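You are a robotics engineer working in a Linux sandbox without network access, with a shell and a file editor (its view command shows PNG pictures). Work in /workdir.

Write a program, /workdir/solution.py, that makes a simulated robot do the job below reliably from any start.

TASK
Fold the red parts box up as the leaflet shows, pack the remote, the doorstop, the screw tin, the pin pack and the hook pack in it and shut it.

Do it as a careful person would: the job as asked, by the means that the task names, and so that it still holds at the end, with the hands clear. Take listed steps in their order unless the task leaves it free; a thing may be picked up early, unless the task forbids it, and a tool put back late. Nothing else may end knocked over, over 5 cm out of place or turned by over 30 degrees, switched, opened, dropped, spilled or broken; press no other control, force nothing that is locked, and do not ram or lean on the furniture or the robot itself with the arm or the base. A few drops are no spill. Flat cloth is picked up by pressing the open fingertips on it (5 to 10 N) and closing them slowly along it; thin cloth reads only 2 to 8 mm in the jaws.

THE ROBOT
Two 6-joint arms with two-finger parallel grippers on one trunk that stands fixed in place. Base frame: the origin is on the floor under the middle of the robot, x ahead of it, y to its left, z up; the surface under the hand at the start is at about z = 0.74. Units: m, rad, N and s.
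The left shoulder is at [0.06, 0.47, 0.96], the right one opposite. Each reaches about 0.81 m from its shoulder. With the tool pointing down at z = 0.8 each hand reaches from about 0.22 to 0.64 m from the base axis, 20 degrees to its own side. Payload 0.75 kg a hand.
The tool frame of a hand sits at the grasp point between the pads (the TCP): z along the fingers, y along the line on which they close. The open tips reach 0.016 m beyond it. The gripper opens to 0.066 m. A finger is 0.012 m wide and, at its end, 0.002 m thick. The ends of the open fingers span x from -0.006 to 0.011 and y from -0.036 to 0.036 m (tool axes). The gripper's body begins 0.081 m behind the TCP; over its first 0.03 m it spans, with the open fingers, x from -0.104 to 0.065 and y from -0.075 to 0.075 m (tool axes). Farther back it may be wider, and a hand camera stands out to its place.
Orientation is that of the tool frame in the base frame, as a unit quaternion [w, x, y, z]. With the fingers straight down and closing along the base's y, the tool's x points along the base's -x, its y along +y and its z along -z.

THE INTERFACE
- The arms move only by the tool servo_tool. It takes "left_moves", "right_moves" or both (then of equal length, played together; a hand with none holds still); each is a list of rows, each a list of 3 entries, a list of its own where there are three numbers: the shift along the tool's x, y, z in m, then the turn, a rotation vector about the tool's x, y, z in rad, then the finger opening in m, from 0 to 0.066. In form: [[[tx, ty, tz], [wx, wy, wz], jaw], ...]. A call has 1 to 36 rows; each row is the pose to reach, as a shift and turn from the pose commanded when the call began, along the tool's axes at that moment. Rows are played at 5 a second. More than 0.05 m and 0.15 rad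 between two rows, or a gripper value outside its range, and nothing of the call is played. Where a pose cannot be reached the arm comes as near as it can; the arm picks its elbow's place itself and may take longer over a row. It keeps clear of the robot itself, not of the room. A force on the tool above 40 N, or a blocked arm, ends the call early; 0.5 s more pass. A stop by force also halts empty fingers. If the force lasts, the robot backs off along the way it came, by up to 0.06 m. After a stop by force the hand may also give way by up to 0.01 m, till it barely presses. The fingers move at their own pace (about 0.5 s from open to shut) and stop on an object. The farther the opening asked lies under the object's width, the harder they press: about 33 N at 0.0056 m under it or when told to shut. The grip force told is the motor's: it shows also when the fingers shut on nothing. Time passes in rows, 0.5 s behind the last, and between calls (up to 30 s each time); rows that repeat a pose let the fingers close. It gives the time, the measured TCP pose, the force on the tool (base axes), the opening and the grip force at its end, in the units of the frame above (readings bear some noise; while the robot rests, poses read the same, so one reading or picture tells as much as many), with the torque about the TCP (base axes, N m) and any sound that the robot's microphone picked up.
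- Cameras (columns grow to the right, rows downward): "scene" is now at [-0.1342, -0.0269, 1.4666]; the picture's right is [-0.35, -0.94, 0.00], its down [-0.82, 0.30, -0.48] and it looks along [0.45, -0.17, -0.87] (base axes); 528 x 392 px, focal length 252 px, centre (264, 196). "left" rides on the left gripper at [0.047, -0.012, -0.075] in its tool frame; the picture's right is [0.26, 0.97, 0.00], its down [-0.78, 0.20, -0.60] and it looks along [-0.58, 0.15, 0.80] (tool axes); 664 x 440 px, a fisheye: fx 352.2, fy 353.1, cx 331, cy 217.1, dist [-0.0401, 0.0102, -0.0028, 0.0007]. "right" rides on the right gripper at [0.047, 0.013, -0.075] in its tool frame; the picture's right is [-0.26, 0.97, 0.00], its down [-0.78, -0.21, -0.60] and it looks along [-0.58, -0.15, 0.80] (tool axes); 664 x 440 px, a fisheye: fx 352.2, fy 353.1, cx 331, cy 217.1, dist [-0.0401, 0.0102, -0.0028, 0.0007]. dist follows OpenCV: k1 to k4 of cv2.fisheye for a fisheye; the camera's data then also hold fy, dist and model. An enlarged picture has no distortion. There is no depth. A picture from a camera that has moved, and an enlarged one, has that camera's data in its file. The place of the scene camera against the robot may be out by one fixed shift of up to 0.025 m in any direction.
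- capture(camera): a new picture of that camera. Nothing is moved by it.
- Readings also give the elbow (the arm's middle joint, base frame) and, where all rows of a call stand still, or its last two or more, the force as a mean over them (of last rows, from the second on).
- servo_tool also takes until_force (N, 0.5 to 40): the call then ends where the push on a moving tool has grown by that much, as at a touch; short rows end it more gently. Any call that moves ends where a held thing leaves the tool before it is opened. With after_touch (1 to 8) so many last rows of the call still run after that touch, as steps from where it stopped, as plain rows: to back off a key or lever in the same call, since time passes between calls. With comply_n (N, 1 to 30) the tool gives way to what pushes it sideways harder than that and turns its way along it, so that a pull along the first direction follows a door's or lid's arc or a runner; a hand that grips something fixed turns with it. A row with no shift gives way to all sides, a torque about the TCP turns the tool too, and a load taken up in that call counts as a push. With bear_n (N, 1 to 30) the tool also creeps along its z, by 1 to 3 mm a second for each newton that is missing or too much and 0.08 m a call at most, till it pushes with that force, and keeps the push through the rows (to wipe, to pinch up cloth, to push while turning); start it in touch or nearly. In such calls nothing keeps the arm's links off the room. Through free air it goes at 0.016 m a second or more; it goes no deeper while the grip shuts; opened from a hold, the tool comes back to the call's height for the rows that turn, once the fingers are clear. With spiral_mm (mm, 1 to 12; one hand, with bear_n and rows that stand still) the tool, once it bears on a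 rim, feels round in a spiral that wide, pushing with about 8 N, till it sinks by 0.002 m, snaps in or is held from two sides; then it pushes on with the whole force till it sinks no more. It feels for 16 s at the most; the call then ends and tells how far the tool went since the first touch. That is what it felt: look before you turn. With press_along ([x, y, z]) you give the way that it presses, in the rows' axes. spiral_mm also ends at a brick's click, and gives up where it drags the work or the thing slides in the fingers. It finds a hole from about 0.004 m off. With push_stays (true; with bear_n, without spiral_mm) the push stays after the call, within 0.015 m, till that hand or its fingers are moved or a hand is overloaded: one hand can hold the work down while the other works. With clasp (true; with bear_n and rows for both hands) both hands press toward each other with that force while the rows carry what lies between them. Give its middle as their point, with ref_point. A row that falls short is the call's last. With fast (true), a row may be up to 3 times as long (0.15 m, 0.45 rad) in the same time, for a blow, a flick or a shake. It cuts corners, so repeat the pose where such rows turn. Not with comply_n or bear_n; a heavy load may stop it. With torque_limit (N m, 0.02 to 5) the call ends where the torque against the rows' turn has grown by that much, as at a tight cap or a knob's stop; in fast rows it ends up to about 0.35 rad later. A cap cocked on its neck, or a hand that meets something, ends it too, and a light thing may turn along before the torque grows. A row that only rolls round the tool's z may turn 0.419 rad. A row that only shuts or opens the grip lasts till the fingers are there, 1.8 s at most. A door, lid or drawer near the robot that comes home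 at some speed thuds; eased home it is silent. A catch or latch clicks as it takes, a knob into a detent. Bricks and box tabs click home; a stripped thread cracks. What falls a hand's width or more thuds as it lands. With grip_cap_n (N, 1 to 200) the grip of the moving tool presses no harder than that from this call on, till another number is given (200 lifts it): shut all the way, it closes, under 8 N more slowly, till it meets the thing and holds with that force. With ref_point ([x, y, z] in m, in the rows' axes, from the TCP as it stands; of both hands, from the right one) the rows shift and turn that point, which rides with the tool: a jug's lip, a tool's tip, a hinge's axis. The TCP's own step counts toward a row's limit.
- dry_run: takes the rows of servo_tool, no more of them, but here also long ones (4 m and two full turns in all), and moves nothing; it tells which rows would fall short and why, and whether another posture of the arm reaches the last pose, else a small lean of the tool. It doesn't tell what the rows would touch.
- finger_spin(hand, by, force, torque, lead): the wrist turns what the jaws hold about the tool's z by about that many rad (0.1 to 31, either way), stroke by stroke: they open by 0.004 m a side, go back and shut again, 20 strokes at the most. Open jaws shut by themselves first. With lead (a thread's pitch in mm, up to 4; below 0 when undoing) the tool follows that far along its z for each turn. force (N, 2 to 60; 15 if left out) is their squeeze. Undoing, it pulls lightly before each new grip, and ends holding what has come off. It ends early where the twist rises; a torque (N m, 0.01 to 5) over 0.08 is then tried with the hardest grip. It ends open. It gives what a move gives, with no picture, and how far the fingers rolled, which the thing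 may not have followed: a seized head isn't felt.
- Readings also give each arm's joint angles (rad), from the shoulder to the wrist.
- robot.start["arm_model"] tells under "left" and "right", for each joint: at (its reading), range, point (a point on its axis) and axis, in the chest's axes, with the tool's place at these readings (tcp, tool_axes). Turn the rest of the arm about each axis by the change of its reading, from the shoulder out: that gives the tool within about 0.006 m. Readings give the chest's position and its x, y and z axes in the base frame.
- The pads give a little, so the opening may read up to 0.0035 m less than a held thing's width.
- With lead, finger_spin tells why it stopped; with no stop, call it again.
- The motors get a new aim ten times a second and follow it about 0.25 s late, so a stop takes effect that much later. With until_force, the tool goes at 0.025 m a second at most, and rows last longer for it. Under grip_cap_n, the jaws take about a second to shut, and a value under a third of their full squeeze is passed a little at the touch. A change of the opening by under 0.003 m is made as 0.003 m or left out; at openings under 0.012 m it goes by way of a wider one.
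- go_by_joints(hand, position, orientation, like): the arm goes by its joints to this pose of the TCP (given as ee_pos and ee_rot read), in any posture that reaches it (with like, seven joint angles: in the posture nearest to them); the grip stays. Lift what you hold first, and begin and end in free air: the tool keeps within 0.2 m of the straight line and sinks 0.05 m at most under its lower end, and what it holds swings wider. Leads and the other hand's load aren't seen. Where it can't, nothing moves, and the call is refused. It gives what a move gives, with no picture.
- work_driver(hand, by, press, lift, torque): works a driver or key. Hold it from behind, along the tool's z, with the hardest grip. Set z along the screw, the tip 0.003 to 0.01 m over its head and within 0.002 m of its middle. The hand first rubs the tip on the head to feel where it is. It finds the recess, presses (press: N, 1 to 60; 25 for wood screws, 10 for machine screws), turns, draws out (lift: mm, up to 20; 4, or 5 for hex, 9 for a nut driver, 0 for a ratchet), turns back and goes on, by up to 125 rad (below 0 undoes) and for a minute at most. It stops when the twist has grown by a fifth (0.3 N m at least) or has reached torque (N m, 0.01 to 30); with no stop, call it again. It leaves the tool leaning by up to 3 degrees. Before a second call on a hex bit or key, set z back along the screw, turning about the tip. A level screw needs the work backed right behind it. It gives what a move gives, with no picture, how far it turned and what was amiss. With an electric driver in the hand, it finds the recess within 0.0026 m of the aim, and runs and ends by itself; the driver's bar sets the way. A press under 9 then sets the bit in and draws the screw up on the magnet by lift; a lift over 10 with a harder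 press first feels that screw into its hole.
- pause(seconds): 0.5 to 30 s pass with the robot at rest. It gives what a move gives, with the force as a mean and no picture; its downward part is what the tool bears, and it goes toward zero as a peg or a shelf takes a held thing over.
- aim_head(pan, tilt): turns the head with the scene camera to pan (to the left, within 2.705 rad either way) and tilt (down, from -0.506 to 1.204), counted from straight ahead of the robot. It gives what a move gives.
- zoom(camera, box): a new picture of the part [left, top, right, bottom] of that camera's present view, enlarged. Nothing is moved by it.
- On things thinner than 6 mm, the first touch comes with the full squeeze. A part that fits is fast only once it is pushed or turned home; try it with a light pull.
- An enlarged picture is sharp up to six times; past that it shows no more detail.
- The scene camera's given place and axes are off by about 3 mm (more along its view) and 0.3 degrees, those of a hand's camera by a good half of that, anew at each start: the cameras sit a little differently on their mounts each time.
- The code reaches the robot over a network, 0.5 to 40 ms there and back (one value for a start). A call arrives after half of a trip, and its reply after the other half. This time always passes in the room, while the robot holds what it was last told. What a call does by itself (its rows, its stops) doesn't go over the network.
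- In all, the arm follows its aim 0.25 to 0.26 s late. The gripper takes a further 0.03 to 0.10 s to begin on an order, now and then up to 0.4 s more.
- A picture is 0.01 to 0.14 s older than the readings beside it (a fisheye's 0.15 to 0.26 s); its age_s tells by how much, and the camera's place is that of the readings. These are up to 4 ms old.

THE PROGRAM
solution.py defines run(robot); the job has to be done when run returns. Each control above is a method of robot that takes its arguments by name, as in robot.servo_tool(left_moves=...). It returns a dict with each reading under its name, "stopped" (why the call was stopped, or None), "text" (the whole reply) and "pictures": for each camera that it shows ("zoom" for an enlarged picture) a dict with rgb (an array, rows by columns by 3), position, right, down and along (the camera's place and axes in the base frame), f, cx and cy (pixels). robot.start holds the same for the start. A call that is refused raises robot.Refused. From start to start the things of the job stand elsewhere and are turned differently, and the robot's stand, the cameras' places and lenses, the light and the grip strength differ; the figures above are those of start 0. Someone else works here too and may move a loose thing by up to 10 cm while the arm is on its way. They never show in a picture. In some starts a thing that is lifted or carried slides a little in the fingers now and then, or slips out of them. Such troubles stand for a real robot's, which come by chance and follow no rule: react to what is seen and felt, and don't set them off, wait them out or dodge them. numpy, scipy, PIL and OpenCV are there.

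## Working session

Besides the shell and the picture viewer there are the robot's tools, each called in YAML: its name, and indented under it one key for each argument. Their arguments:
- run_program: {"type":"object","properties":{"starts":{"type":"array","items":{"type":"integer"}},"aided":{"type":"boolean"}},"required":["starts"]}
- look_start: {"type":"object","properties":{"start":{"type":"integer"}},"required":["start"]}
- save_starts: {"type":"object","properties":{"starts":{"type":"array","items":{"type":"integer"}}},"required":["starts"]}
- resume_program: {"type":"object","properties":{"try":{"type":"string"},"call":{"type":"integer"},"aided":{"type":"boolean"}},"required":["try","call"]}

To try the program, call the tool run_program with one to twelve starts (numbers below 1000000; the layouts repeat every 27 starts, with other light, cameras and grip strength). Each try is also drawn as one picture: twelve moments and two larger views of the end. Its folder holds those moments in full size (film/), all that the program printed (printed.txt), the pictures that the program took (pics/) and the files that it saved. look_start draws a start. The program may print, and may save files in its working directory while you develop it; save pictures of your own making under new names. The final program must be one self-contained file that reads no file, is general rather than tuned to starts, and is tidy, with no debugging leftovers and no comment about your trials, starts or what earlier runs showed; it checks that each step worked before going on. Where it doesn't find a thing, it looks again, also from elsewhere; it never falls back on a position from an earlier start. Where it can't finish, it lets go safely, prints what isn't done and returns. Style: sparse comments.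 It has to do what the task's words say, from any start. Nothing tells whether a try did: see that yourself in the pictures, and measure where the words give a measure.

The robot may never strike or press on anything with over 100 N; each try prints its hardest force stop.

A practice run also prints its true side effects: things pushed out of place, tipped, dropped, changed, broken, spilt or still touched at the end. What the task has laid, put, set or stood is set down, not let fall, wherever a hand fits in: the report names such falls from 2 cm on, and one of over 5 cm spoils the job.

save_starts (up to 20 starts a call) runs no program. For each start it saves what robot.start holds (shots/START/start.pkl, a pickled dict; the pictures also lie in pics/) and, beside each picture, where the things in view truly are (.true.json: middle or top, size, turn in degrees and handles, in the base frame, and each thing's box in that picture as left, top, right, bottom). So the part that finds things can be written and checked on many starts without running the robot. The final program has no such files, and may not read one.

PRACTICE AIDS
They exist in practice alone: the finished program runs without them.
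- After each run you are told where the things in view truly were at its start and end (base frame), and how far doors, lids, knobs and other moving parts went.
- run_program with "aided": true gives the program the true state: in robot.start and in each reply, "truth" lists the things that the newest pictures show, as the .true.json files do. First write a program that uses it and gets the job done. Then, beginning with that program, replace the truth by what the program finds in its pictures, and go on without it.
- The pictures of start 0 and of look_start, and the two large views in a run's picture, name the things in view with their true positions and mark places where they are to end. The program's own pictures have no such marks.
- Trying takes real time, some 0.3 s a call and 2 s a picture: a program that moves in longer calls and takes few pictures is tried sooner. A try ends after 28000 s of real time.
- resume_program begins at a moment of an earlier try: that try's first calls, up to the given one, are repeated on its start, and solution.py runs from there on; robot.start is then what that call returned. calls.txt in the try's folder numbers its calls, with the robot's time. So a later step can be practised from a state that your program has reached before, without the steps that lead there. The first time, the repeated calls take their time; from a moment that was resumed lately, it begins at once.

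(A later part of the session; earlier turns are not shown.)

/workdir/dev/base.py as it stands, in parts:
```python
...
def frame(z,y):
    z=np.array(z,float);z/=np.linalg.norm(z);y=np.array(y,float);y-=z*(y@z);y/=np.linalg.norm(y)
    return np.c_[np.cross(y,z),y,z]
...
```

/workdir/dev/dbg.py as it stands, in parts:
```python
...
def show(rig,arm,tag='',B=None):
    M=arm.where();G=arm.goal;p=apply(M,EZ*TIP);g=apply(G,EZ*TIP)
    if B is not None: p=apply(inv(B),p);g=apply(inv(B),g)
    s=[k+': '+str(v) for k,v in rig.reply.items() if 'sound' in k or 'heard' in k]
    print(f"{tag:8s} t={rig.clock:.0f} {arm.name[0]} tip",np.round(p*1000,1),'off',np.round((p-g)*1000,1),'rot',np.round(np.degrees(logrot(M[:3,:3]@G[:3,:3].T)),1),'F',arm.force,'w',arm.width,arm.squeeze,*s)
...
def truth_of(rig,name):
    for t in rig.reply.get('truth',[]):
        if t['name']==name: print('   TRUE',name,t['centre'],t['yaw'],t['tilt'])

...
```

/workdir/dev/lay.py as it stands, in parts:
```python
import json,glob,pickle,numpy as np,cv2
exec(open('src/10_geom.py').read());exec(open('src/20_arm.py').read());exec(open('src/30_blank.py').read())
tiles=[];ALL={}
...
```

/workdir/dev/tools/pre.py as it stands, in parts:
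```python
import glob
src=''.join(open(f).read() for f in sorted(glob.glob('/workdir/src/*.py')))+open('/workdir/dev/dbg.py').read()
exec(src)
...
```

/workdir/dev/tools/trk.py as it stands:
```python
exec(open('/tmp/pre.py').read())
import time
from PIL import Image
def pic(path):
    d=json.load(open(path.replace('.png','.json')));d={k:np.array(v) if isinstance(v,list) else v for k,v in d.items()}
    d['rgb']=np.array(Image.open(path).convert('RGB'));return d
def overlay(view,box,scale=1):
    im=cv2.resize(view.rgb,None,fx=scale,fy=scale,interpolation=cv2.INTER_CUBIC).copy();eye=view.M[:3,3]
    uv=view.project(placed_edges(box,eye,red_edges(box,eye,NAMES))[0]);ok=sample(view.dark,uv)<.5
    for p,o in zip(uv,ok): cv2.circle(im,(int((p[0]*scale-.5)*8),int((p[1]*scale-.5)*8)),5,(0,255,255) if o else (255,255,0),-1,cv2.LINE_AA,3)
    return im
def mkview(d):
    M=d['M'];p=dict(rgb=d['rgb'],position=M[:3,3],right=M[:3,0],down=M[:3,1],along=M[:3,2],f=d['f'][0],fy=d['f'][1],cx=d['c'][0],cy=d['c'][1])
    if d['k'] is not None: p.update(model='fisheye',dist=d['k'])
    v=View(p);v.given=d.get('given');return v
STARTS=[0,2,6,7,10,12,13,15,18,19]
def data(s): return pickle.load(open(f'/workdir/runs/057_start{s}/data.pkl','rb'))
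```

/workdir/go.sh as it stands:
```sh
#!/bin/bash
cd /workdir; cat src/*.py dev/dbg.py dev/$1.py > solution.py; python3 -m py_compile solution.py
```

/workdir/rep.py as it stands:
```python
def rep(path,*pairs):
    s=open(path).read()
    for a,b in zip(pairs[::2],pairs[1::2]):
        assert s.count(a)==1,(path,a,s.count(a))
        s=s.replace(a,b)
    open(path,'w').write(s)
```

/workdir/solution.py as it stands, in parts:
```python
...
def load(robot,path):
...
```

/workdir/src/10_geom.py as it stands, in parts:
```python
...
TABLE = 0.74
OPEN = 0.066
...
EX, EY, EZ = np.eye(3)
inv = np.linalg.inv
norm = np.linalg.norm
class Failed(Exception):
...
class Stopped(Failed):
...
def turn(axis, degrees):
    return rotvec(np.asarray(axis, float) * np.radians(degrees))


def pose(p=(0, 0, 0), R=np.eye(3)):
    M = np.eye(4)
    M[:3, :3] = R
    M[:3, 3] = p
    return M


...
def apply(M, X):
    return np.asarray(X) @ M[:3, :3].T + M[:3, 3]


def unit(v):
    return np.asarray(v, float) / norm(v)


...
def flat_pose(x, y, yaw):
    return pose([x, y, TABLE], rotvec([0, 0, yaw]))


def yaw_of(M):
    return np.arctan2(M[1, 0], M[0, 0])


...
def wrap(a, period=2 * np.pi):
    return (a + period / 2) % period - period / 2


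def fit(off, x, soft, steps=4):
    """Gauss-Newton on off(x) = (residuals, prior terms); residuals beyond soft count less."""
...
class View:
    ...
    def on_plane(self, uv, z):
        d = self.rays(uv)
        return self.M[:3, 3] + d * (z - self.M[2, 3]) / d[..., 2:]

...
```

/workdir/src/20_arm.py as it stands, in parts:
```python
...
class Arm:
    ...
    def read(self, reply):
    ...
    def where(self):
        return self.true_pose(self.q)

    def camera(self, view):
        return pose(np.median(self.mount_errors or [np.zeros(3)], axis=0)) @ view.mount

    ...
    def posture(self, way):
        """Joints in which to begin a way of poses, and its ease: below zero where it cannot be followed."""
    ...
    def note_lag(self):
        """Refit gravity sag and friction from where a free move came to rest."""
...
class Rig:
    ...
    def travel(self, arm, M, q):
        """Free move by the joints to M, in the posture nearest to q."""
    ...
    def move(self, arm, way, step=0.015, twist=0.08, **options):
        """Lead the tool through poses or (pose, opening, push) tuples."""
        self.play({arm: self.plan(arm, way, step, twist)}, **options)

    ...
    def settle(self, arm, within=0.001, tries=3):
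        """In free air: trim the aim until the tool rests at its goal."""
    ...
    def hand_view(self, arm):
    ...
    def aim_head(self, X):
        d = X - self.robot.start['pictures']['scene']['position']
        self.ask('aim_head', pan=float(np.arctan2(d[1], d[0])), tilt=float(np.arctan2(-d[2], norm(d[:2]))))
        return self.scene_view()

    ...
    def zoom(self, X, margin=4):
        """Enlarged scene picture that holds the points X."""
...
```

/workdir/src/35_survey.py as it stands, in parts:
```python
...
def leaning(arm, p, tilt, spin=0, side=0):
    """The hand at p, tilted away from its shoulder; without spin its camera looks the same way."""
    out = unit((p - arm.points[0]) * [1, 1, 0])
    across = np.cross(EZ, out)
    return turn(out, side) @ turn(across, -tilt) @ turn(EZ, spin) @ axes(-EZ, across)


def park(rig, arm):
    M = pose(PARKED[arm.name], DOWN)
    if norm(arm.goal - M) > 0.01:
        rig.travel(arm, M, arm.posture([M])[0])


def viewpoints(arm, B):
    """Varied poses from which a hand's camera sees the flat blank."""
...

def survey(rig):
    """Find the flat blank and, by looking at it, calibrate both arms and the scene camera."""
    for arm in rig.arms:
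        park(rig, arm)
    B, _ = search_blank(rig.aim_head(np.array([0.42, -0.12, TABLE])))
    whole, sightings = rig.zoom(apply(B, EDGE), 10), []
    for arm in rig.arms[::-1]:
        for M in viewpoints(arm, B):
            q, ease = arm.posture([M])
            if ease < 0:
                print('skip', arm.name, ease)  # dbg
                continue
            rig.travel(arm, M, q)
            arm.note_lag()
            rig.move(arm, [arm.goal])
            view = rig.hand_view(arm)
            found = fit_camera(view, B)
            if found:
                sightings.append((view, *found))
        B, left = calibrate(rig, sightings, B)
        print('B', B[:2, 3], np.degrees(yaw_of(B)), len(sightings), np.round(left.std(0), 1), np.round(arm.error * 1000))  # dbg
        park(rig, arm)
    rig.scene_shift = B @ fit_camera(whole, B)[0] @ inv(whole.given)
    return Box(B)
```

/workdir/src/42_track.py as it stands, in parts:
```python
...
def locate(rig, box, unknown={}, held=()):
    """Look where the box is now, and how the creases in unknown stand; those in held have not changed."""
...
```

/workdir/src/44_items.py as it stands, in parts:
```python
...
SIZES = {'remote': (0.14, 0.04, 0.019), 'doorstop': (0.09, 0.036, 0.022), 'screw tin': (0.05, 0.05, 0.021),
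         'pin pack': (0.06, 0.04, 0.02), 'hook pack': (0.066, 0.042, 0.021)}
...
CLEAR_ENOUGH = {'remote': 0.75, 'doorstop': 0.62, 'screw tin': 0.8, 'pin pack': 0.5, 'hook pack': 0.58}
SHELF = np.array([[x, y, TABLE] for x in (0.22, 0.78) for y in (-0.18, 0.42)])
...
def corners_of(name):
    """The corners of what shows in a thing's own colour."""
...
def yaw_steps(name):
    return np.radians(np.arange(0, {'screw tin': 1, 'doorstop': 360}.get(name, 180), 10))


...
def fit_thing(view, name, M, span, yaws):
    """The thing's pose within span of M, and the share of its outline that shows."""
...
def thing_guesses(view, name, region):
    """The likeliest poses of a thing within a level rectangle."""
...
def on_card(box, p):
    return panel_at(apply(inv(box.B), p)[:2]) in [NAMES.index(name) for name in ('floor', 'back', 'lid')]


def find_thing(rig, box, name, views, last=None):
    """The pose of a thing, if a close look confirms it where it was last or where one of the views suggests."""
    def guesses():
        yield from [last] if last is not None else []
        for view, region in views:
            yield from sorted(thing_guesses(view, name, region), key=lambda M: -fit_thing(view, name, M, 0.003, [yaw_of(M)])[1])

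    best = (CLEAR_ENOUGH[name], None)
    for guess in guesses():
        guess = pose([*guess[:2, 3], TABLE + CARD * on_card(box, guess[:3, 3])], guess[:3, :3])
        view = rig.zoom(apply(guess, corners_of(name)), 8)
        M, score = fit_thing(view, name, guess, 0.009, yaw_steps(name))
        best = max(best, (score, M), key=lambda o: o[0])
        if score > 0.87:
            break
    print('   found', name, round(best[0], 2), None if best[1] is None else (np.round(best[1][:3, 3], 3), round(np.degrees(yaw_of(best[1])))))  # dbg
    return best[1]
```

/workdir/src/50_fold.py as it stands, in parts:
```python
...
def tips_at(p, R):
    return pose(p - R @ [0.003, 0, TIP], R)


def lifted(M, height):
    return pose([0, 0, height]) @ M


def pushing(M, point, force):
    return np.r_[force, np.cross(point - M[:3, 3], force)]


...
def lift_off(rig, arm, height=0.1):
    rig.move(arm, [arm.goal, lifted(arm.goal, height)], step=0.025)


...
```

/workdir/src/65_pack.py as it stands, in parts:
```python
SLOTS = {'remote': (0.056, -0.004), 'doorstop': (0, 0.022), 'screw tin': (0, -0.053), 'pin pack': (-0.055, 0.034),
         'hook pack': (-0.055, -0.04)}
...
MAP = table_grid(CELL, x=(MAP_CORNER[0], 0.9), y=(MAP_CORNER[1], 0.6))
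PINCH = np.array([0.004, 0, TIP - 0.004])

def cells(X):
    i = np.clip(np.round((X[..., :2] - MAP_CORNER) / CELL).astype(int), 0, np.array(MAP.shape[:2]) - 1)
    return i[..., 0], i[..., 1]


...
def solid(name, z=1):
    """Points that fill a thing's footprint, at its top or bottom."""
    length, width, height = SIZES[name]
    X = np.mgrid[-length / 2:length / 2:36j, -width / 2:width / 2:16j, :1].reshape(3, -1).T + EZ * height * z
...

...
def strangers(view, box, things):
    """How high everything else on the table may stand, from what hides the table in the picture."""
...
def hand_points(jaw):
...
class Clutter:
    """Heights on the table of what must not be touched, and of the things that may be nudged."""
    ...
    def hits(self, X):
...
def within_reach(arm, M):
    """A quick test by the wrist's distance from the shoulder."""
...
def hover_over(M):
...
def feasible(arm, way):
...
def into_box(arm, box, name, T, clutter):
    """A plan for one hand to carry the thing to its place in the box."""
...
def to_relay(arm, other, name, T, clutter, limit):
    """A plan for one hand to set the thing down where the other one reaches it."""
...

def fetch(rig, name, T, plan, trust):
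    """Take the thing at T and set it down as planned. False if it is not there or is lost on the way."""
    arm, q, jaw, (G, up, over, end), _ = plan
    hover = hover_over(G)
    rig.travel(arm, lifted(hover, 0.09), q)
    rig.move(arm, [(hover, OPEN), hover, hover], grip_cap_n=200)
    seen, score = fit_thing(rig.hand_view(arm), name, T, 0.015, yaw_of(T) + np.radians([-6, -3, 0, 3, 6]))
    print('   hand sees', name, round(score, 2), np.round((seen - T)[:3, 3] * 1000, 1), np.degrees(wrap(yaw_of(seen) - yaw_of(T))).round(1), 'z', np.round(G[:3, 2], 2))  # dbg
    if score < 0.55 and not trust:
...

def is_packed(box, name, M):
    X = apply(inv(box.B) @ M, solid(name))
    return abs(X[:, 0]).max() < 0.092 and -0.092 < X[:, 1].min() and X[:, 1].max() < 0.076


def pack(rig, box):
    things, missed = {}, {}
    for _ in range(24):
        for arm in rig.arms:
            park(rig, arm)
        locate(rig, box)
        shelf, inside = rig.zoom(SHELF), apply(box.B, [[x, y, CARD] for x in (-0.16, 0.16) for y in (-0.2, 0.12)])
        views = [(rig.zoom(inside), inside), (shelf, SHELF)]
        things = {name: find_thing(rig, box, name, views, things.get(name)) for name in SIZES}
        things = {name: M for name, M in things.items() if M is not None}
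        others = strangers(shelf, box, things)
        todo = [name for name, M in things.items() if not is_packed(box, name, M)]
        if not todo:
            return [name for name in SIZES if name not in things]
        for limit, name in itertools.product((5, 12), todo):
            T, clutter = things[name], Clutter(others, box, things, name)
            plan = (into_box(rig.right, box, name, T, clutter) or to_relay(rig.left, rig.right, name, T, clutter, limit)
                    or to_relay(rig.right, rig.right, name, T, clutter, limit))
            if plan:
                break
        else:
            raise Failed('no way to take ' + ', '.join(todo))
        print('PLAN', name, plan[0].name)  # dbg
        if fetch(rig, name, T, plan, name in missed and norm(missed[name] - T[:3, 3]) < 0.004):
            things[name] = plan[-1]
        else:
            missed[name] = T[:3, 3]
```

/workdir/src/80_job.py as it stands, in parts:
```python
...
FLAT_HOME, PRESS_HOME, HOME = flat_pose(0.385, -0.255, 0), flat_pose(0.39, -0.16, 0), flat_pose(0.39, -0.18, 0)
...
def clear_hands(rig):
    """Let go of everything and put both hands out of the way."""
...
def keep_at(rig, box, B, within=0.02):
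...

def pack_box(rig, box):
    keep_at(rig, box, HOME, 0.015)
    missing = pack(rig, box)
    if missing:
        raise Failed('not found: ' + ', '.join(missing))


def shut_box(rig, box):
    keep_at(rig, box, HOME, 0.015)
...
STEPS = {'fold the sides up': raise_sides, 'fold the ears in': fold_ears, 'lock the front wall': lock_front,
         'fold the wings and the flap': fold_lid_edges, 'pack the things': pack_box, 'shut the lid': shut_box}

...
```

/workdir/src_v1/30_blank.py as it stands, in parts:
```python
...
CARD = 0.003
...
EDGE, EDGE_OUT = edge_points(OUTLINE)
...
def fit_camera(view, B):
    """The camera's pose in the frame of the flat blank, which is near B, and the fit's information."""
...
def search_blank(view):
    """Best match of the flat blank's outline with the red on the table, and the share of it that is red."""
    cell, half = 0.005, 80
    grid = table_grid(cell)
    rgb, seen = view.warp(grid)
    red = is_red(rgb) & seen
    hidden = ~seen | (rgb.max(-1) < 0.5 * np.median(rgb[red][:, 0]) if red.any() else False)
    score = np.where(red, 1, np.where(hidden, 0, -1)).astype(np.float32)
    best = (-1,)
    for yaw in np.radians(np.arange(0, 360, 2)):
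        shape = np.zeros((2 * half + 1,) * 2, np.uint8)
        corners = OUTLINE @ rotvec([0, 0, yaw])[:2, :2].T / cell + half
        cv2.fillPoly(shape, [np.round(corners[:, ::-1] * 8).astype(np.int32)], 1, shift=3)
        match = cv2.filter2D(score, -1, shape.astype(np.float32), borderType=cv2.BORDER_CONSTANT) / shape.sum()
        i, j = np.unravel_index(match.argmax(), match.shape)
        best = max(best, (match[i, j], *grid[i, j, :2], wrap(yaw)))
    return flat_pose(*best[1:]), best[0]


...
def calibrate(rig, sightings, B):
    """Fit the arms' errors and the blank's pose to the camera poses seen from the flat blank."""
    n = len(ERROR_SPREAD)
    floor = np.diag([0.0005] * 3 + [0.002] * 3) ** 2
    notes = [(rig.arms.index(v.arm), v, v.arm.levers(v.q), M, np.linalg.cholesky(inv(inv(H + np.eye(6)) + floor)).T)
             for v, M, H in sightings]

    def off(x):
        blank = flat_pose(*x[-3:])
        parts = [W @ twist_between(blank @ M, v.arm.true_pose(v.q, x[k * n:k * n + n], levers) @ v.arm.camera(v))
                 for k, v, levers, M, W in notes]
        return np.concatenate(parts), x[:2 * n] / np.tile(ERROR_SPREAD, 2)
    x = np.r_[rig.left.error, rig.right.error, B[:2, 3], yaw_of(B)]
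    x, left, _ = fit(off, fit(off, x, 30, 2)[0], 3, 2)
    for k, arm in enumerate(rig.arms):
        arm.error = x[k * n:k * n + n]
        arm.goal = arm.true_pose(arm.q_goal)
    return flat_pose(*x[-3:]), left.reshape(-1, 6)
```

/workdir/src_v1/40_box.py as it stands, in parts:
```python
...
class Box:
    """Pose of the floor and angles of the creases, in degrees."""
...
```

```bash
cd /workdir && f=$(grep -l "STOP 664" runs/07*/printed.txt); echo $f; grep -B6 -A22 "STOP 664" $f | cut -c1-180; grep -E "^(66[0-9]) " $(dirname $f)/trace.txt | cut -c1-120; ls $(dirname $f)
```

```text
runs/070_start7/printed.txt
   found hook pack 0.98 (array([0.493, 0.094, 0.74 ]), 158)
   relay cost 0.7 jaw 0.066
PLAN screw tin left
   hand sees screw tin 1.0 [-1.5 -0.5  0. ] -12.5 z [ 0.14  0.11 -0.98]
down     t=1147 l tip [622.4 251.8 747. ] off [ 1.8 -2.6  1.9] rot [-0.5 -0.4 -0.4] F [-19.4   8.6   3.3] w 0.0659 0.0
grip     t=1151 l tip [623.3 251.3 746.8] off [ 2.7 -3.   1.7] rot [-0.6 -0.4 -0.5] F [ 5.3 -3.1  1.8] w 0.0488 8.2
STOP 664 servo_tool stopped in row 5 (left hand): the held thing left the tool; the commanded pose is now the measured one
   locate 0.89 [ 0.394 -0.178] -0.8 near=88 nbe=90 far=88 fbe=89 | T [0.397, -0.173, 0.741] -1/0 fw=91 flap=67 nw=92
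   found remote 0.94 (array([ 0.449, -0.183,  0.743]), 89)
   found doorstop 1.0 (array([ 0.396, -0.156,  0.743]), 90)
   found screw tin 0.99 (array([0.616, 0.256, 0.74 ]), -6)
   found pin pack 0.98 (array([0.399, 0.253, 0.74 ]), 172)
   found hook pack 0.98 (array([0.493, 0.094, 0.74 ]), 158)
   relay cost 0.6 jaw 0.066
PLAN screw tin left
   hand sees screw tin 0.96 [-0.5  0.   0. ] -9.5 z [ 0.  0. -1.]
down     t=1172 l tip [610.5 255.4 743.9] off [-1.  -1.1 -0.1] rot [-0.1  0.1 -0. ] F [-4.1  1.9  3.6] w 0.0659 0.0
grip     t=1175 l tip [610.4 255.5 741.5] off [-1.1 -1.  -2.5] rot [-0.2  0.   0. ] F [ 2.8 -1.6  2.2] w 0.0488 8.3
set      t=1186 l tip [328.2  11.3 746.9] off [ 1.  -1.5  3.9] rot [-0.5 -0.4 -0.2] F [-0.3 -0.3  2.5] w 0.0488 8.0
   TRUE screw tin [0.334, 0.011, 0.755] 27.0 1
   locate 0.89 [ 0.394 -0.178] -0.8 near=88 nbe=90 far=88 fbe=89 | T [0.397, -0.173, 0.741] -1/0 fw=91 flap=67 nw=92
   found remote 0.94 (array([ 0.449, -0.183,  0.743]), 89)
   found doorstop 1.0 (array([ 0.396, -0.156,  0.743]), 90)
   found screw tin 1.0 (array([0.328, 0.007, 0.74 ]), -6)
   found pin pack 0.98 (array([0.399, 0.253, 0.74 ]), 172)
   found hook pack 0.98 (array([0.493, 0.094, 0.74 ]), 158)
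PLAN screw tin right
   hand sees screw tin 0.96 [1.  1.5 0. ] -6.5 z [ 0.  0. -1.]
down     t=1204 r tip [333.9   6.8 743.2] off [ 0.9 -1.2 -0.8] rot [-0.1  0.  -0.3] F [-5.5 -7.6  3.7] w 0.0659 0.1
660 t=1145 servo l n=3 p=[620. 252. 788.] z=[ 0.18  0.13 -0.97] w=0.0659 0.2 F=[-1.0, 0.7, 3.5] | [0.397, -0.173, 0.741]
661 t=1146 servo l n=5 p=[618. 253. 759.] z=[ 0.18  0.13 -0.98] w=0.0659 0.1 F=[-14.9, 5.7, 2.8] | [0.397, -0.173, 0.741
662 t=1147 servo l n=1 p=[622. 250. 763.] z=[ 0.19  0.12 -0.98] w=0.0659 0.0 F=[-19.4, 8.6, 3.3] | [0.397, -0.173, 0.741
663 t=1151 servo l n=8 p=[623. 250. 763.] z=[ 0.19  0.11 -0.98] w=0.0488 8.2 F=[5.3, -3.1, 1.8] | [0.397, -0.173, 0.741]
664 t=1153 servo l n=5 p=[621. 251. 799.] z=[ 0.18  0.12 -0.98] w=0.0324 0.1 F=[-7.4, 3.1, 0.3] | [0.397, -0.173, 0.741]
665 t=1154 servo l n=4 p=[622. 249. 799.] z=[ 0.18  0.11 -0.98] w=0.0581 0.0 F=[13.0, -6.1, -3.7] | [0.397, -0.173, 0.74
666 t=1155 servo l n=3 p=[620. 250. 823.] z=[ 0.18  0.12 -0.98] w=0.0581 0.2 F=[3.0, -1.6, -6.4] | [0.397, -0.173, 0.741
667 t=1157 servo l n=3 p=[621. 250. 885.] z=[ 0.18  0.12 -0.98] w=0.0581 0.1 F=[13.3, -5.3, -3.6] | [0.397, -0.173, 0.74
668 t=1159 go_by l n=0 p=[ 222.  424. 1078.] z=[ 0.04  0.03 -1.  ] w=0.0581 0.1 F=[5.3, -2.3, 5.6] | [0.397, -0.173, 0.7
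calls.txt
ck_fold_ears.pkl
ck_fold_lid_edges.pkl
ck_front.pkl
ck_held.pkl
ck_lock_front.pkl
ck_pack_box.pkl
ck_raise_sides.pkl
ck_raised.pkl
ck_shut_box.pkl
ck_survey.pkl
film
film.png
locates.pkl
pics
printed.txt
solution.py
trace.txt
```

```bash
cd /workdir && python3 - <<'EOF'
from rep import rep
s=open('src/35_survey.py').read()
s=s[:s.index('def survey(rig):')]+'''def find_blank(rig):
    """The flat blank's pose by the scene camera's given place, and that camera's pose in the blank's frame."""
    for y in (-0.12, -0.25, 0, -0.12):
        B = search_blank(rig.aim_head(np.array([0.42, y, TABLE])))
        view = rig.zoom(apply(B, EDGE), 10)
        found = fit_camera(view, B)
        if found:
            return B, found[0], view.given
    raise Failed('the flat box is not to be seen')


def sight_blank(rig, arm, B):
    """The hand camera's poses in the blank's frame, at varied postures of the arm."""
    for M in viewpoints(arm, B):
        q, ease = arm.posture([M])
        if ease > 0:
            with contextlib.suppress(Stopped):
                rig.travel(arm, M, q)
                arm.note_lag()
                rig.move(arm, [arm.goal])
                view = rig.hand_view(arm)
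                found = fit_camera(view, B)
                if found:
                    yield view, *found
    park(rig, arm)


def survey(rig):
    """Find the flat blank and, by looking at it, calibrate both arms and the scene camera."""
    for arm in rig.arms:
        park(rig, arm)
    for _ in range(3):
        B, before, _ = find_blank(rig)
        sightings = []
        for arm in rig.arms[::-1]:
            seen = list(sight_blank(rig, arm, B))
            _, after, given = find_blank(rig)
            if len(seen) < 4 or norm(apply(inv(after), EDGE) - apply(inv(before), EDGE), axis=1).max() > 0.006:
                print('survey again', len(seen), norm(apply(inv(after), EDGE) - apply(inv(before), EDGE), axis=1).max())  # dbg
                break
            sightings += seen
            B = calibrate(rig, sightings, B)
            print('B', B[:2, 3], np.degrees(yaw_of(B)), len(sightings), norm(apply(inv(after), EDGE) - apply(inv(before), EDGE), axis=1).max(), np.round(arm.error * 1000))  # dbg
        else:
            rig.scene_shift = B @ after @ inv(given)
            return Box(B)
    raise Failed('the hands do not see the flat box lying still')
'''
open('src/35_survey.py','w').write(s)
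rep('src/30_blank.py', '''flat blank's outline with the red on the table, and the share of it that is red."""''', '''flat blank's outline with the red on the table."""''',
"    return flat_pose(*best[1:]), best[0]", "    return flat_pose(*best[1:])",
"    x, left, _ = fit(off, fit(off, x, 30, 2)[0], 3, 2)", "    x = fit(off, fit(off, x, 30, 2)[0], 3, 2)[0]",
"    return flat_pose(*x[-3:]), left.reshape(-1, 6)", "    return flat_pose(*x[-3:])")
EOF
grep -h "^B \|^skip" runs/07[06]*/printed.txt | cut -c1-80; python3 --version
```

```text
B [ 0.3602 -0.1883] 0.05982764093989702 9 [0.2 0.2 0.3 0.2 0.3 0.2] [  0.   2.  
B [ 0.3632 -0.1884] 0.037676224631402716 17 [0.3 0.3 0.6 0.3 0.3 0.3] [ 10.   3.
B [ 0.475 -0.283] 20.026849971199216 9 [0.3 0.2 0.4 0.4 0.3 0.2] [  0.  -5.   4.
B [ 0.4728 -0.2773] 20.551024768470356 17 [0.4 0.7 0.6 0.4 0.4 0.2] [  7.  -2.  
B [ 0.4065 -0.2502] -3.459952913774403 9 [0.4 0.3 0.3 0.3 0.3 0.3] [   0.   -2. 
B [ 0.3974 -0.2396] -2.145713227314555 17 [0.4 0.3 0.4 0.4 0.3 0.3] [  6.  -2.  
B [ 0.4382 -0.2032] -29.762048093371227 9 [0.6 0.5 0.6 0.3 0.2 0.4] [ -0.   2.  
B [ 0.4297 -0.1983] -28.991180195903542 16 [0.5 0.5 0.7 0.3 0.3 0.3] [ -6.  -6. 
B [ 0.36   -0.1881] 0.030335678022364015 9 [0.2 0.1 0.2 0.2 0.4 0.2] [  0.   2. 
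B [ 0.363  -0.1876] 0.009393010213384932 16 [0.2 0.3 0.5 0.4 0.3 0.3] [ 10.   2.
B [ 0.353  -0.2147] -13.077931744636938 9 [0.2 0.4 0.3 0.3 0.4 0.2] [  0.  -3.  
B [ 0.3533 -0.2175] -13.36098387933923 17 [0.2 0.4 0.6 0.3 0.3 0.2] [ -8.  -9.  
B [ 0.4421 -0.2027] 9.177252889741146 9 [0.2 0.2 0.2 0.1 0.3 0.2] [ -0.   3.  -0
B [ 0.4419 -0.2023] 9.18092854739628 17 [0.2 0.2 0.4 0.2 0.3 0.2] [ -1.  -1.   0
B [ 0.4621 -0.1604] -2.64104863076668 9 [0.2 0.3 0.4 0.2 0.2 0.3] [ -0.   1.  -7
B [ 0.4573 -0.1585] -2.280253397595002 17 [0.3 0.4 0.7 0.3 0.3 0.4] [ -5.  -3.  
Python 3.13.15
```

```bash
cd /workdir && python3 - <<'EOF'
from rep import rep
s=open('src/44_items.py').read()
s=s[:s.index('def find_thing(')]+'''def is_packed(box, name, M):
    X = apply(inv(box.B) @ M, corners_of(name))
    return abs(X[:, 0]).max() < 0.102 and -0.094 < X[:, 1].min() and X[:, 1].max() < 0.082


def find_thing(rig, box, name, views, last=None):
    """The pose of a thing, if a close look confirms it where it was last or where one of the views suggests."""
    def guesses():
        yield from [(views[0][0], last)] if last is not None else []
        for view, region in views:
            for M in sorted(thing_guesses(view, name, region), key=lambda M: -fit_thing(view, name, M, 0.003, [yaw_of(M)])[1]):
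                yield view, M

    best = (CLEAR_ENOUGH[name], None)
    for view, guess in guesses():
        M = pose([*guess[:2, 3], TABLE + CARD * on_card(box, guess[:3, 3])], guess[:3, :3])
        M, score = fit_thing(view if view.arm else rig.zoom(apply(M, corners_of(name)), 8), name, M, 0.009, yaw_steps(name))
        print('   look', name, round(score, 2), np.round(M[:3, 3], 3), round(np.degrees(yaw_of(M))))  # dbg
        if score > 0.87 or guess is last and score > 0.85 * CLEAR_ENOUGH[name] and is_packed(box, name, M):
            return M
        best = max(best, (score, M), key=lambda o: o[0])
    return best[1]


def find_by_hand(rig, box, names):
    """Look for things with the hands' cameras, from above."""
    found = {}
    for arm, x, y in ((rig.right, 0.33, -0.2), (rig.left, 0.3, 0.05), (rig.left, 0.46, 0.16), (rig.left, 0.3, 0.3),
                      (rig.right, 0.42, -0.1), (rig.right, 0.38, -0.42)):
        if len(found) < len(names):
            p = np.array([x, y, TABLE + 0.27])
            M = pose(p, leaning(arm, p, 80 * (x - 0.46)))
            rig.travel(arm, M, arm.posture([M])[0])
            rig.move(arm, [(M, OPEN)] * 4)
            view = rig.hand_view(arm)
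            region = view.on_plane(view.c, TABLE) + np.array([[-0.22, -0.22, 0], [0.22, 0.22, 0]])
            seen = {name: find_thing(rig, box, name, [(view, region)]) for name in names if name not in found}
            found |= {name: M for name, M in seen.items() if M is not None}
            park(rig, arm)
    return found
'''
open('src/44_items.py','w').write(s)

s=open('src/65_pack.py').read()
s=s[:s.index('def fetch(')]+'''def to_drag(arm, name, T, clutter):
    """A way for the fingertips to press on a thing's top and draw it nearer."""
    p = apply(T, [0.036 * (name == 'doorstop'), 0, SIZES[name][2]])
    for swerve, tilt, spin in itertools.product((0, 25, -25, 50, -50), (15, 25, 35, 42), (0, 180)):
        G = tips_at(p, leaning(arm, p, tilt, spin))
        pull = 0.07 * turn(EZ, swerve) @ unit((arm.points[0] - p) * [1, 1, 0])
        X = np.r_[apply(G, hand_points(0.016)), apply(T, 1.1 * solid(name, 0)[::5])]
        if within_reach(arm, G) and not any(clutter.hits(X + t * pull) for t in np.linspace(0.2, 1, 5)):
            q = feasible(arm, [G, pose(pull) @ G])
            if q is not None:
                return arm, q, G, pull


def drag(rig, arm, q, G, pull):
    rig.travel(arm, lifted(hover_over(G), 0.09), q)
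    rig.move(arm, [(hover_over(G), 0.016), lifted(G, 0.008)], grip_cap_n=200)
    rig.settle(arm, 0.002, 2)
    way = [G, G, pose(pull) @ G]
    rig.move(arm, [(M, 0.016, pushing(M, M[:3, 3], 2 * unit(pull) * (k > 1) - 6 * EZ)) for k, M in enumerate(way)], step=0.007)
    show(rig, arm, 'dragged')  # dbg
    lift_off(rig, arm)


def fetch(rig, name, T, plan, trust):
    """Take the thing at T and set it down as planned. Tells whether it is set down, missed or lost."""
    arm, q, jaw, (G, up, over, end), _ = plan
    hover, outcome = hover_over(G), 'missed'
    rig.travel(arm, lifted(hover, 0.09), q)
    rig.move(arm, [(hover, OPEN), hover, hover], grip_cap_n=200)
    seen, score = fit_thing(rig.hand_view(arm), name, T, 0.015, yaw_of(T) + np.radians([-6, -3, 0, 3, 6]))
    print('   hand sees', name, round(score, 2), np.round((seen - T)[:3, 3] * 1000, 1), np.degrees(wrap(yaw_of(seen) - yaw_of(T))).round(1), 'z', np.round(G[:3, 2], 2))  # dbg
    if score < 0.55 and not trust:
        rig.move(arm, [lifted(hover, 0.09)], step=0.025)
        return outcome
    if score > 0.55:
        G, up = (pose(seen[:3, 3] - T[:3, 3]) @ M for M in (G, up))
    try:
        rig.move(arm, [(lifted(G, 0.025), jaw)] * 2)
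        rig.settle(arm, 0.0015, 2)
        rig.move(arm, [G, G], step=0.008)
        rig.settle(arm, 0.002, 1)
        show(rig, arm, 'down')  # dbg
        if (arm.where() - G)[2, 3] > 0.009:
            raise Stopped('a finger stands on something')
        rig.move(arm, [(G, 0)] * 8, grip_cap_n=9)
        show(rig, arm, 'grip')  # dbg
        if not 0.012 < arm.width < jaw - 0.003:
            raise Stopped('nothing is held')
        outcome = 'lost'
        rig.move(arm, [up], step=0.008, carrying=True)
        rig.move(arm, [over, lifted(end, 0.028)], carrying=True)
        rig.settle(arm, 0.0015, 2)
        rig.move(arm, [lifted(end, -0.001)] * 3, step=0.007, carrying=True)
        show(rig, arm, 'set');truth_of(rig, name)  # dbg
        if arm.width < 0.012 or (arm.where() - end)[2, 3] > 0.012:
            raise Stopped('the thing is not down')
        outcome = 'set down'
    except Stopped as why:
        print('   stopped:', why)  # dbg
        if outcome == 'lost' and arm.width > 0.012 and arm.squeeze > 2:
            with contextlib.suppress(Stopped):
                rig.move(arm, [lifted(arm.goal, (up - arm.goal)[2, 3]), up, G, G], step=0.01, carrying=True)
    rig.move(arm, [(arm.goal, min(max(arm.width, SIZES[name][1]) + 0.009, OPEN))] * 6)
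    rig.move(arm, [lifted(arm.goal, 0.03)], step=0.01)
    rig.move(arm, [lifted(arm.goal, 0.06)], step=0.025)
    return outcome


def covers(box, name, M, other):
    """Whether the thing at M lies on the other one's place in the box."""
    X = apply(inv(box.B @ pose([*SLOTS[other], 0], turn(EZ, 90))) @ M, solid(name))
    return (abs(X[:, :2]) < np.array(SIZES[other][:2]) / 2 - 0.002).all(1).any()


def look_at_things(rig, box, known):
    """The poses of the things that are to be seen, and the heights of everything else."""
    clear_hands(rig)
    locate(rig, box)
    shelf, inside = rig.zoom(SHELF), apply(box.B, [[x, y, CARD] for x in (-0.16, 0.16) for y in (-0.3, 0.12)])
    views = [(rig.zoom(inside), inside), (shelf, SHELF)]
    things = {name: find_thing(rig, box, name, views, known.get(name)) for name in SIZES}
    things = {name: M for name, M in things.items() if M is not None}
    if all(is_packed(box, name, M) for name, M in things.items()):
        things |= find_by_hand(rig, box, [name for name in SIZES if name not in things])
    return things, strangers(shelf, box, things)


def pack_things(rig, box):
    things, missed, lost, drags = {}, {}, set(), []

    def work_on(name, limit, others):
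        T, clutter = things[name], Clutter(others, box, things, name)
        if limit > EASY and name != 'remote' and drags.count(name) < 2 and not is_packed(box, name, T):
            way = to_drag(rig.right, name, T, clutter) or to_drag(rig.left, name, T, clutter)
            if way:
                print('PLAN drag', name, way[0].name)  # dbg
                drags.append(name)
                drag(rig, *way)
                return True
        plan = into_box(rig.right, box, name, T, clutter)
        if not plan and not (name in lost and is_packed(box, name, T) and limit > EASY):
            plan = to_relay(rig.left, rig.right, name, T, clutter, limit) or to_relay(rig.right, rig.right, name, T, clutter, limit)
        if plan:
            print('PLAN', name, plan[0].name)  # dbg
            outcome = fetch(rig, name, T, plan, name in missed and norm(missed[name] - T[:3, 3]) < 0.004)
            lost.discard(name)
            if outcome == 'set down':
                things[name] = plan[-1]
            elif outcome == 'lost':
                lost.add(name)
            else:
                missed[name] = T[:3, 3]
        return bool(plan)

    for _ in range(30):
        with contextlib.suppress(Stopped):
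            keep_at(rig, box, HOME, 0.03 if things else 0.015)
            things, others = look_at_things(rig, box, things)
            outside = [name for name, M in things.items() if not is_packed(box, name, M)]
            amiss = [name for name, M in things.items() if name not in outside
                     and (name in lost or any(covers(box, name, M, other) for other in outside))]
            if not any(work_on(name, limit, others) for limit in (EASY, HARD) for name in amiss + outside):
                break
    left_out = [name for name in SIZES if name not in things or not is_packed(box, name, things[name])]
    if left_out:
        raise Failed('not packed: ' + ', '.join(left_out))
'''
s=s.replace("PINCH = np","EASY, HARD = 5, 12\nPINCH = np")
open('src/65_pack.py','w').write(s)
rep('src/80_job.py','''def pack_box(rig, box):
    keep_at(rig, box, HOME, 0.015)
    missing = pack(rig, box)
    if missing:
        raise Failed('not found: ' + ', '.join(missing))


''','',"'pack the things': pack_box","'pack the things': pack_things")
EOF
grep -n "def into_box" -A16 src/65_pack.py | head -5; grep -h "^down\|^set" runs/07[06]*/printed.txt | awk '{print $1, $0}' | sed -E 's/^(\w+).*off \[ *([-0-9.]+) +([-0-9.]+) +([-0-9.]+) *\].*/\1 \4/' | sort -k1,1 -k2,2n | awk '{a[$1]=a[$1]" "$2} END{for(k in a) print k, a[k]}'
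```

```text
121:def into_box(arm, box, name, T, clutter):
122-    """A plan for one hand to carry the thing to its place in the box."""
123-    slot, width = box.B @ pose([*SLOTS[name], CARD]), SIZES[name][1]
124-    for cost, G, jaw in grasps(arm, name, T, clutter, (0, 10, 18, -10))[:16]:
125-        for spin in sorted((90, -90), key=lambda spin: -G[:3, 1] @ slot[:3, :3] @ turn(EZ, spin) @ EY):
down  -3.4 -3.2 -2.9 -2.6 -2.5 -2.4 -2. -1.4 -1.4 -1.4 -1.2 -1.1 -0.8 -0.8 -0.6 -0.6 -0.6 -0.5 -0.5 -0.4 -0.3 -0.2 -0.2 -0.2 -0.2 -0.1 -0.1 -0. -0. 0. 0.1 0.3 0.3 0.4 0.5 0.7 0.8 0.8 0.8 0.9 1.1 1.2 1.2 1.2 1.3 1.4 1.4 1.6 1.7 1.8 1.8 1.8 1.9 1.9 2.2 4.5 5.
set  -1.1 -1. -0.8 -0.7 -0.5 -0.4 -0.4 -0.3 -0.3 0.3 0.3 0.3 0.4 0.4 0.5 0.5 0.6 0.6 0.7 1. 1. 1.2 1.2 1.2 1.3 1.3 1.4 1.5 1.5 1.6 1.6 1.7 1.9 1.9 2.2 2.2 2.4 2.6 2.6 2.7 2.7 2.7 2.8 2.8 2.9 3. 3. 3.1 3.5 3.5 3.9 3.9 4.1 4.7 5.4 8.4
```

```bash
cd /workdir && python3 - <<'EOF'
from rep import rep
rep('src/44_items.py','''    X = apply(inv(box.B) @ M, corners_of(name))
    return abs(X[:, 0]).max() < 0.102 and -0.094 < X[:, 1].min() and X[:, 1].max() < 0.082
''','''    """Whether the thing lies in the box, clear of where the wings and the flap go."""
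    X = apply(inv(box.B) @ M, corners_of(name))
    return abs(X[:, 0]).max() < 0.092 and -0.092 < X[:, 1].min() and X[:, 1].max() < 0.076
''')
rep('src/65_pack.py','''        plan = into_box(rig.right, box, name, T, clutter)
        if not plan and not (name in lost and is_packed(box, name, T) and limit > EASY):
            plan = to_relay(rig.left, rig.right, name, T, clutter, limit) or to_relay(rig.right, rig.right, name, T, clutter, limit)
''','''        plan = (into_box(rig.right, box, name, T, clutter) or to_relay(rig.left, rig.right, name, T, clutter, limit)
                or to_relay(rig.right, rig.right, name, T, clutter, limit))
''',
'''            amiss = [name for name, M in things.items() if name not in outside
                     and (name in lost or any(covers(box, name, M, other) for other in outside))]
            if not any(work_on(name, limit, others) for limit in (EASY, HARD) for name in amiss + outside):
                break
''','''            blocks = {other: name for name, M in things.items() for other in outside if other != name and covers(box, name, M, other)}
            due = [*blocks.values(), *(name for name in outside if name not in blocks)]
            queue = [(name, EASY) for name in [*lost & set(things), *due]] + [(name, HARD) for name in due]
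            if not any(work_on(name, limit, others) for name, limit in queue):
                break
''',
'''    slot, width = box.B @ pose([*SLOTS[name], CARD]), SIZES[name][1]
''','''    slot, width = box.B @ pose([*SLOTS[name], CARD]), SIZES[name][1]
    if clutter.loose[cells(apply(slot @ pose(R=turn(EZ, 90)), 0.7 * solid(name)))].any():
        return None
''',
'''        if limit > EASY and name != 'remote' and drags.count(name) < 2 and not is_packed(box, name, T):''',
'''        if limit > EASY and name != 'remote' and drags.count(name) < 2 and not on_card(box, T[:3, 3]):''')
EOF
cat > build.py <<'EOF'
import glob,re,sys
src=''.join(open(f).read() for f in sorted(glob.glob('/workdir/src/*.py')))
out=[l for l in src.split('\n') if not l.rstrip().endswith('# dbg')]
s='\n'.join(out)
s=re.sub(r'except (\w+) as why:\n(?=(\s+)(?!.*why)(?:.*\n)(?:\2(?!.*why).*\n)*(?!\2))',r'except \1:\n',s)
open(sys.argv[1] if sys.argv[1:] else '/workdir/solution.py','w').write(s)
EOF
python3 build.py /tmp/final.py && python3 -m py_compile /tmp/final.py && grep -n "except\|print" /tmp/final.py; python3 -m pyflakes /tmp/final.py 2>&1 | head; cat > /tmp/t12.py <<'EOF'
exec(open('/tmp/trk.py').read())
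rig,x=load(Dummy,'/workdir/runs/053_start4/ck_locked.pkl');L,R=rig.arms
ALL=pickle.load(open('/workdir/dev/all_truth.pkl','rb'))
box=Box(flat_pose(.39,-.18,0));box.angle.update({f'{a} {b} ear':88 for a in('near','far') for b in('front','back')},near=89,far=89,front=90,top=80,inner=100,flap=60);box.angle['near wing']=box.angle['far wing']=88
for s,n in ((12,'hook pack'),(0,'pin pack'),(5,'hook pack'),(14,'hook pack'),(3,'hook pack')):
    T=ALL[s][n];M=flat_pose(*T['centre'][:2],np.radians(T['yaw']+90));others=np.zeros(MAP.shape[:2],np.float32)
    if s in STARTS:
        d=data(s);whole=mkview(d['whole']);t=ALL[s]['red parts box'];B=flat_pose(*t['centre'][:2],np.radians(t['yaw']-180))
        things={n:flat_pose(*ALL[s][n]['centre'][:2],np.radians(ALL[s][n]['yaw']+(0 if n=='doorstop' else 90))) for n in SIZES}
        area=mkview(d['area']);area.M=B@fit_camera(whole,d['B'])[0]@inv(whole.given)@area.M
        others=strangers(area,Box(B),things)
    cl=Clutter(others,box,{},'')
    w=to_drag(R,n,M,cl) or to_drag(L,n,M,cl)
    if w:
        M2=pose(w[3])@M;print(s,w[0].name,w[2][:3,2].round(2),w[3].round(3),'then',bool(into_box(R,box,n,M2,cl) or to_relay(L,R,n,M2,cl,5) or to_relay(R,R,n,M2,cl,5)))
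    else: print(s,None)
for arm, x, y in ((rig.right, 0.33, -0.2), (rig.left, 0.3, 0.05), (rig.left, 0.46, 0.16), (rig.left, 0.3, 0.3),(rig.right, 0.42, -0.1), (rig.right, 0.38, -0.42)):
    p = np.array([x, y, TABLE + 0.27]);M = pose(p, leaning(arm, p, 80 * (x - 0.46)));C=M@pose([.047,0,-.075]);d=M[:3,:3]@[-.58,.15*(1 if arm is L else -1),.8]
    print(arm.posture([M])[1],C[:3,3]+d*(TABLE-C[2,3])/d[2])
EOF
python3 /tmp/t12.py
```

```text
353:        except self.robot.Refused as why:
1239:    except Stopped:
1434:    """Points that fill a thing's footprint, at its top or bottom."""
1621:    except Stopped:
1837:        except Stopped:
1901:        except Stopped:
1948:    except Failed as why:
1949:        print(f'Given up: {why}. Not done: {", ".join(to_do)}.')
python3.13: No module named pyflakes
   relay cost 1.4 jaw 0.066
12 right [ 0.45  0.36 -0.82] [-0.031 -0.063  0.   ] then True
0 right [ 0.34  0.25 -0.91] [-0.057 -0.041  0.   ] then True
   relay cost 1.4 jaw 0.066
5 right [ 0.45  0.35 -0.82] [-0.032 -0.062  0.   ] then True
   relay cost 1.2 jaw 0.066
14 left [ 0.37 -0.21 -0.91] [-0.061  0.035  0.   ] then True
3 right [ 0.33  0.27 -0.91] [-0.031 -0.063  0.   ] then True
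0.588255197856397 [ 0.4678 -0.146   0.74  ]
0.2874867365008018 [ 0.4112 -0.0269  0.74  ]
0.5791578229262686 [0.6602 0.0867 0.74  ]
0.6294231393581375 [0.4332 0.2772 0.74  ]
0.4267751389208976 [ 0.591  -0.0142  0.74  ]
0.719970982462592 [ 0.5474 -0.4556  0.74  ]
```

```bash
cd /workdir && ./go.sh full
```

```text
(no output)
```

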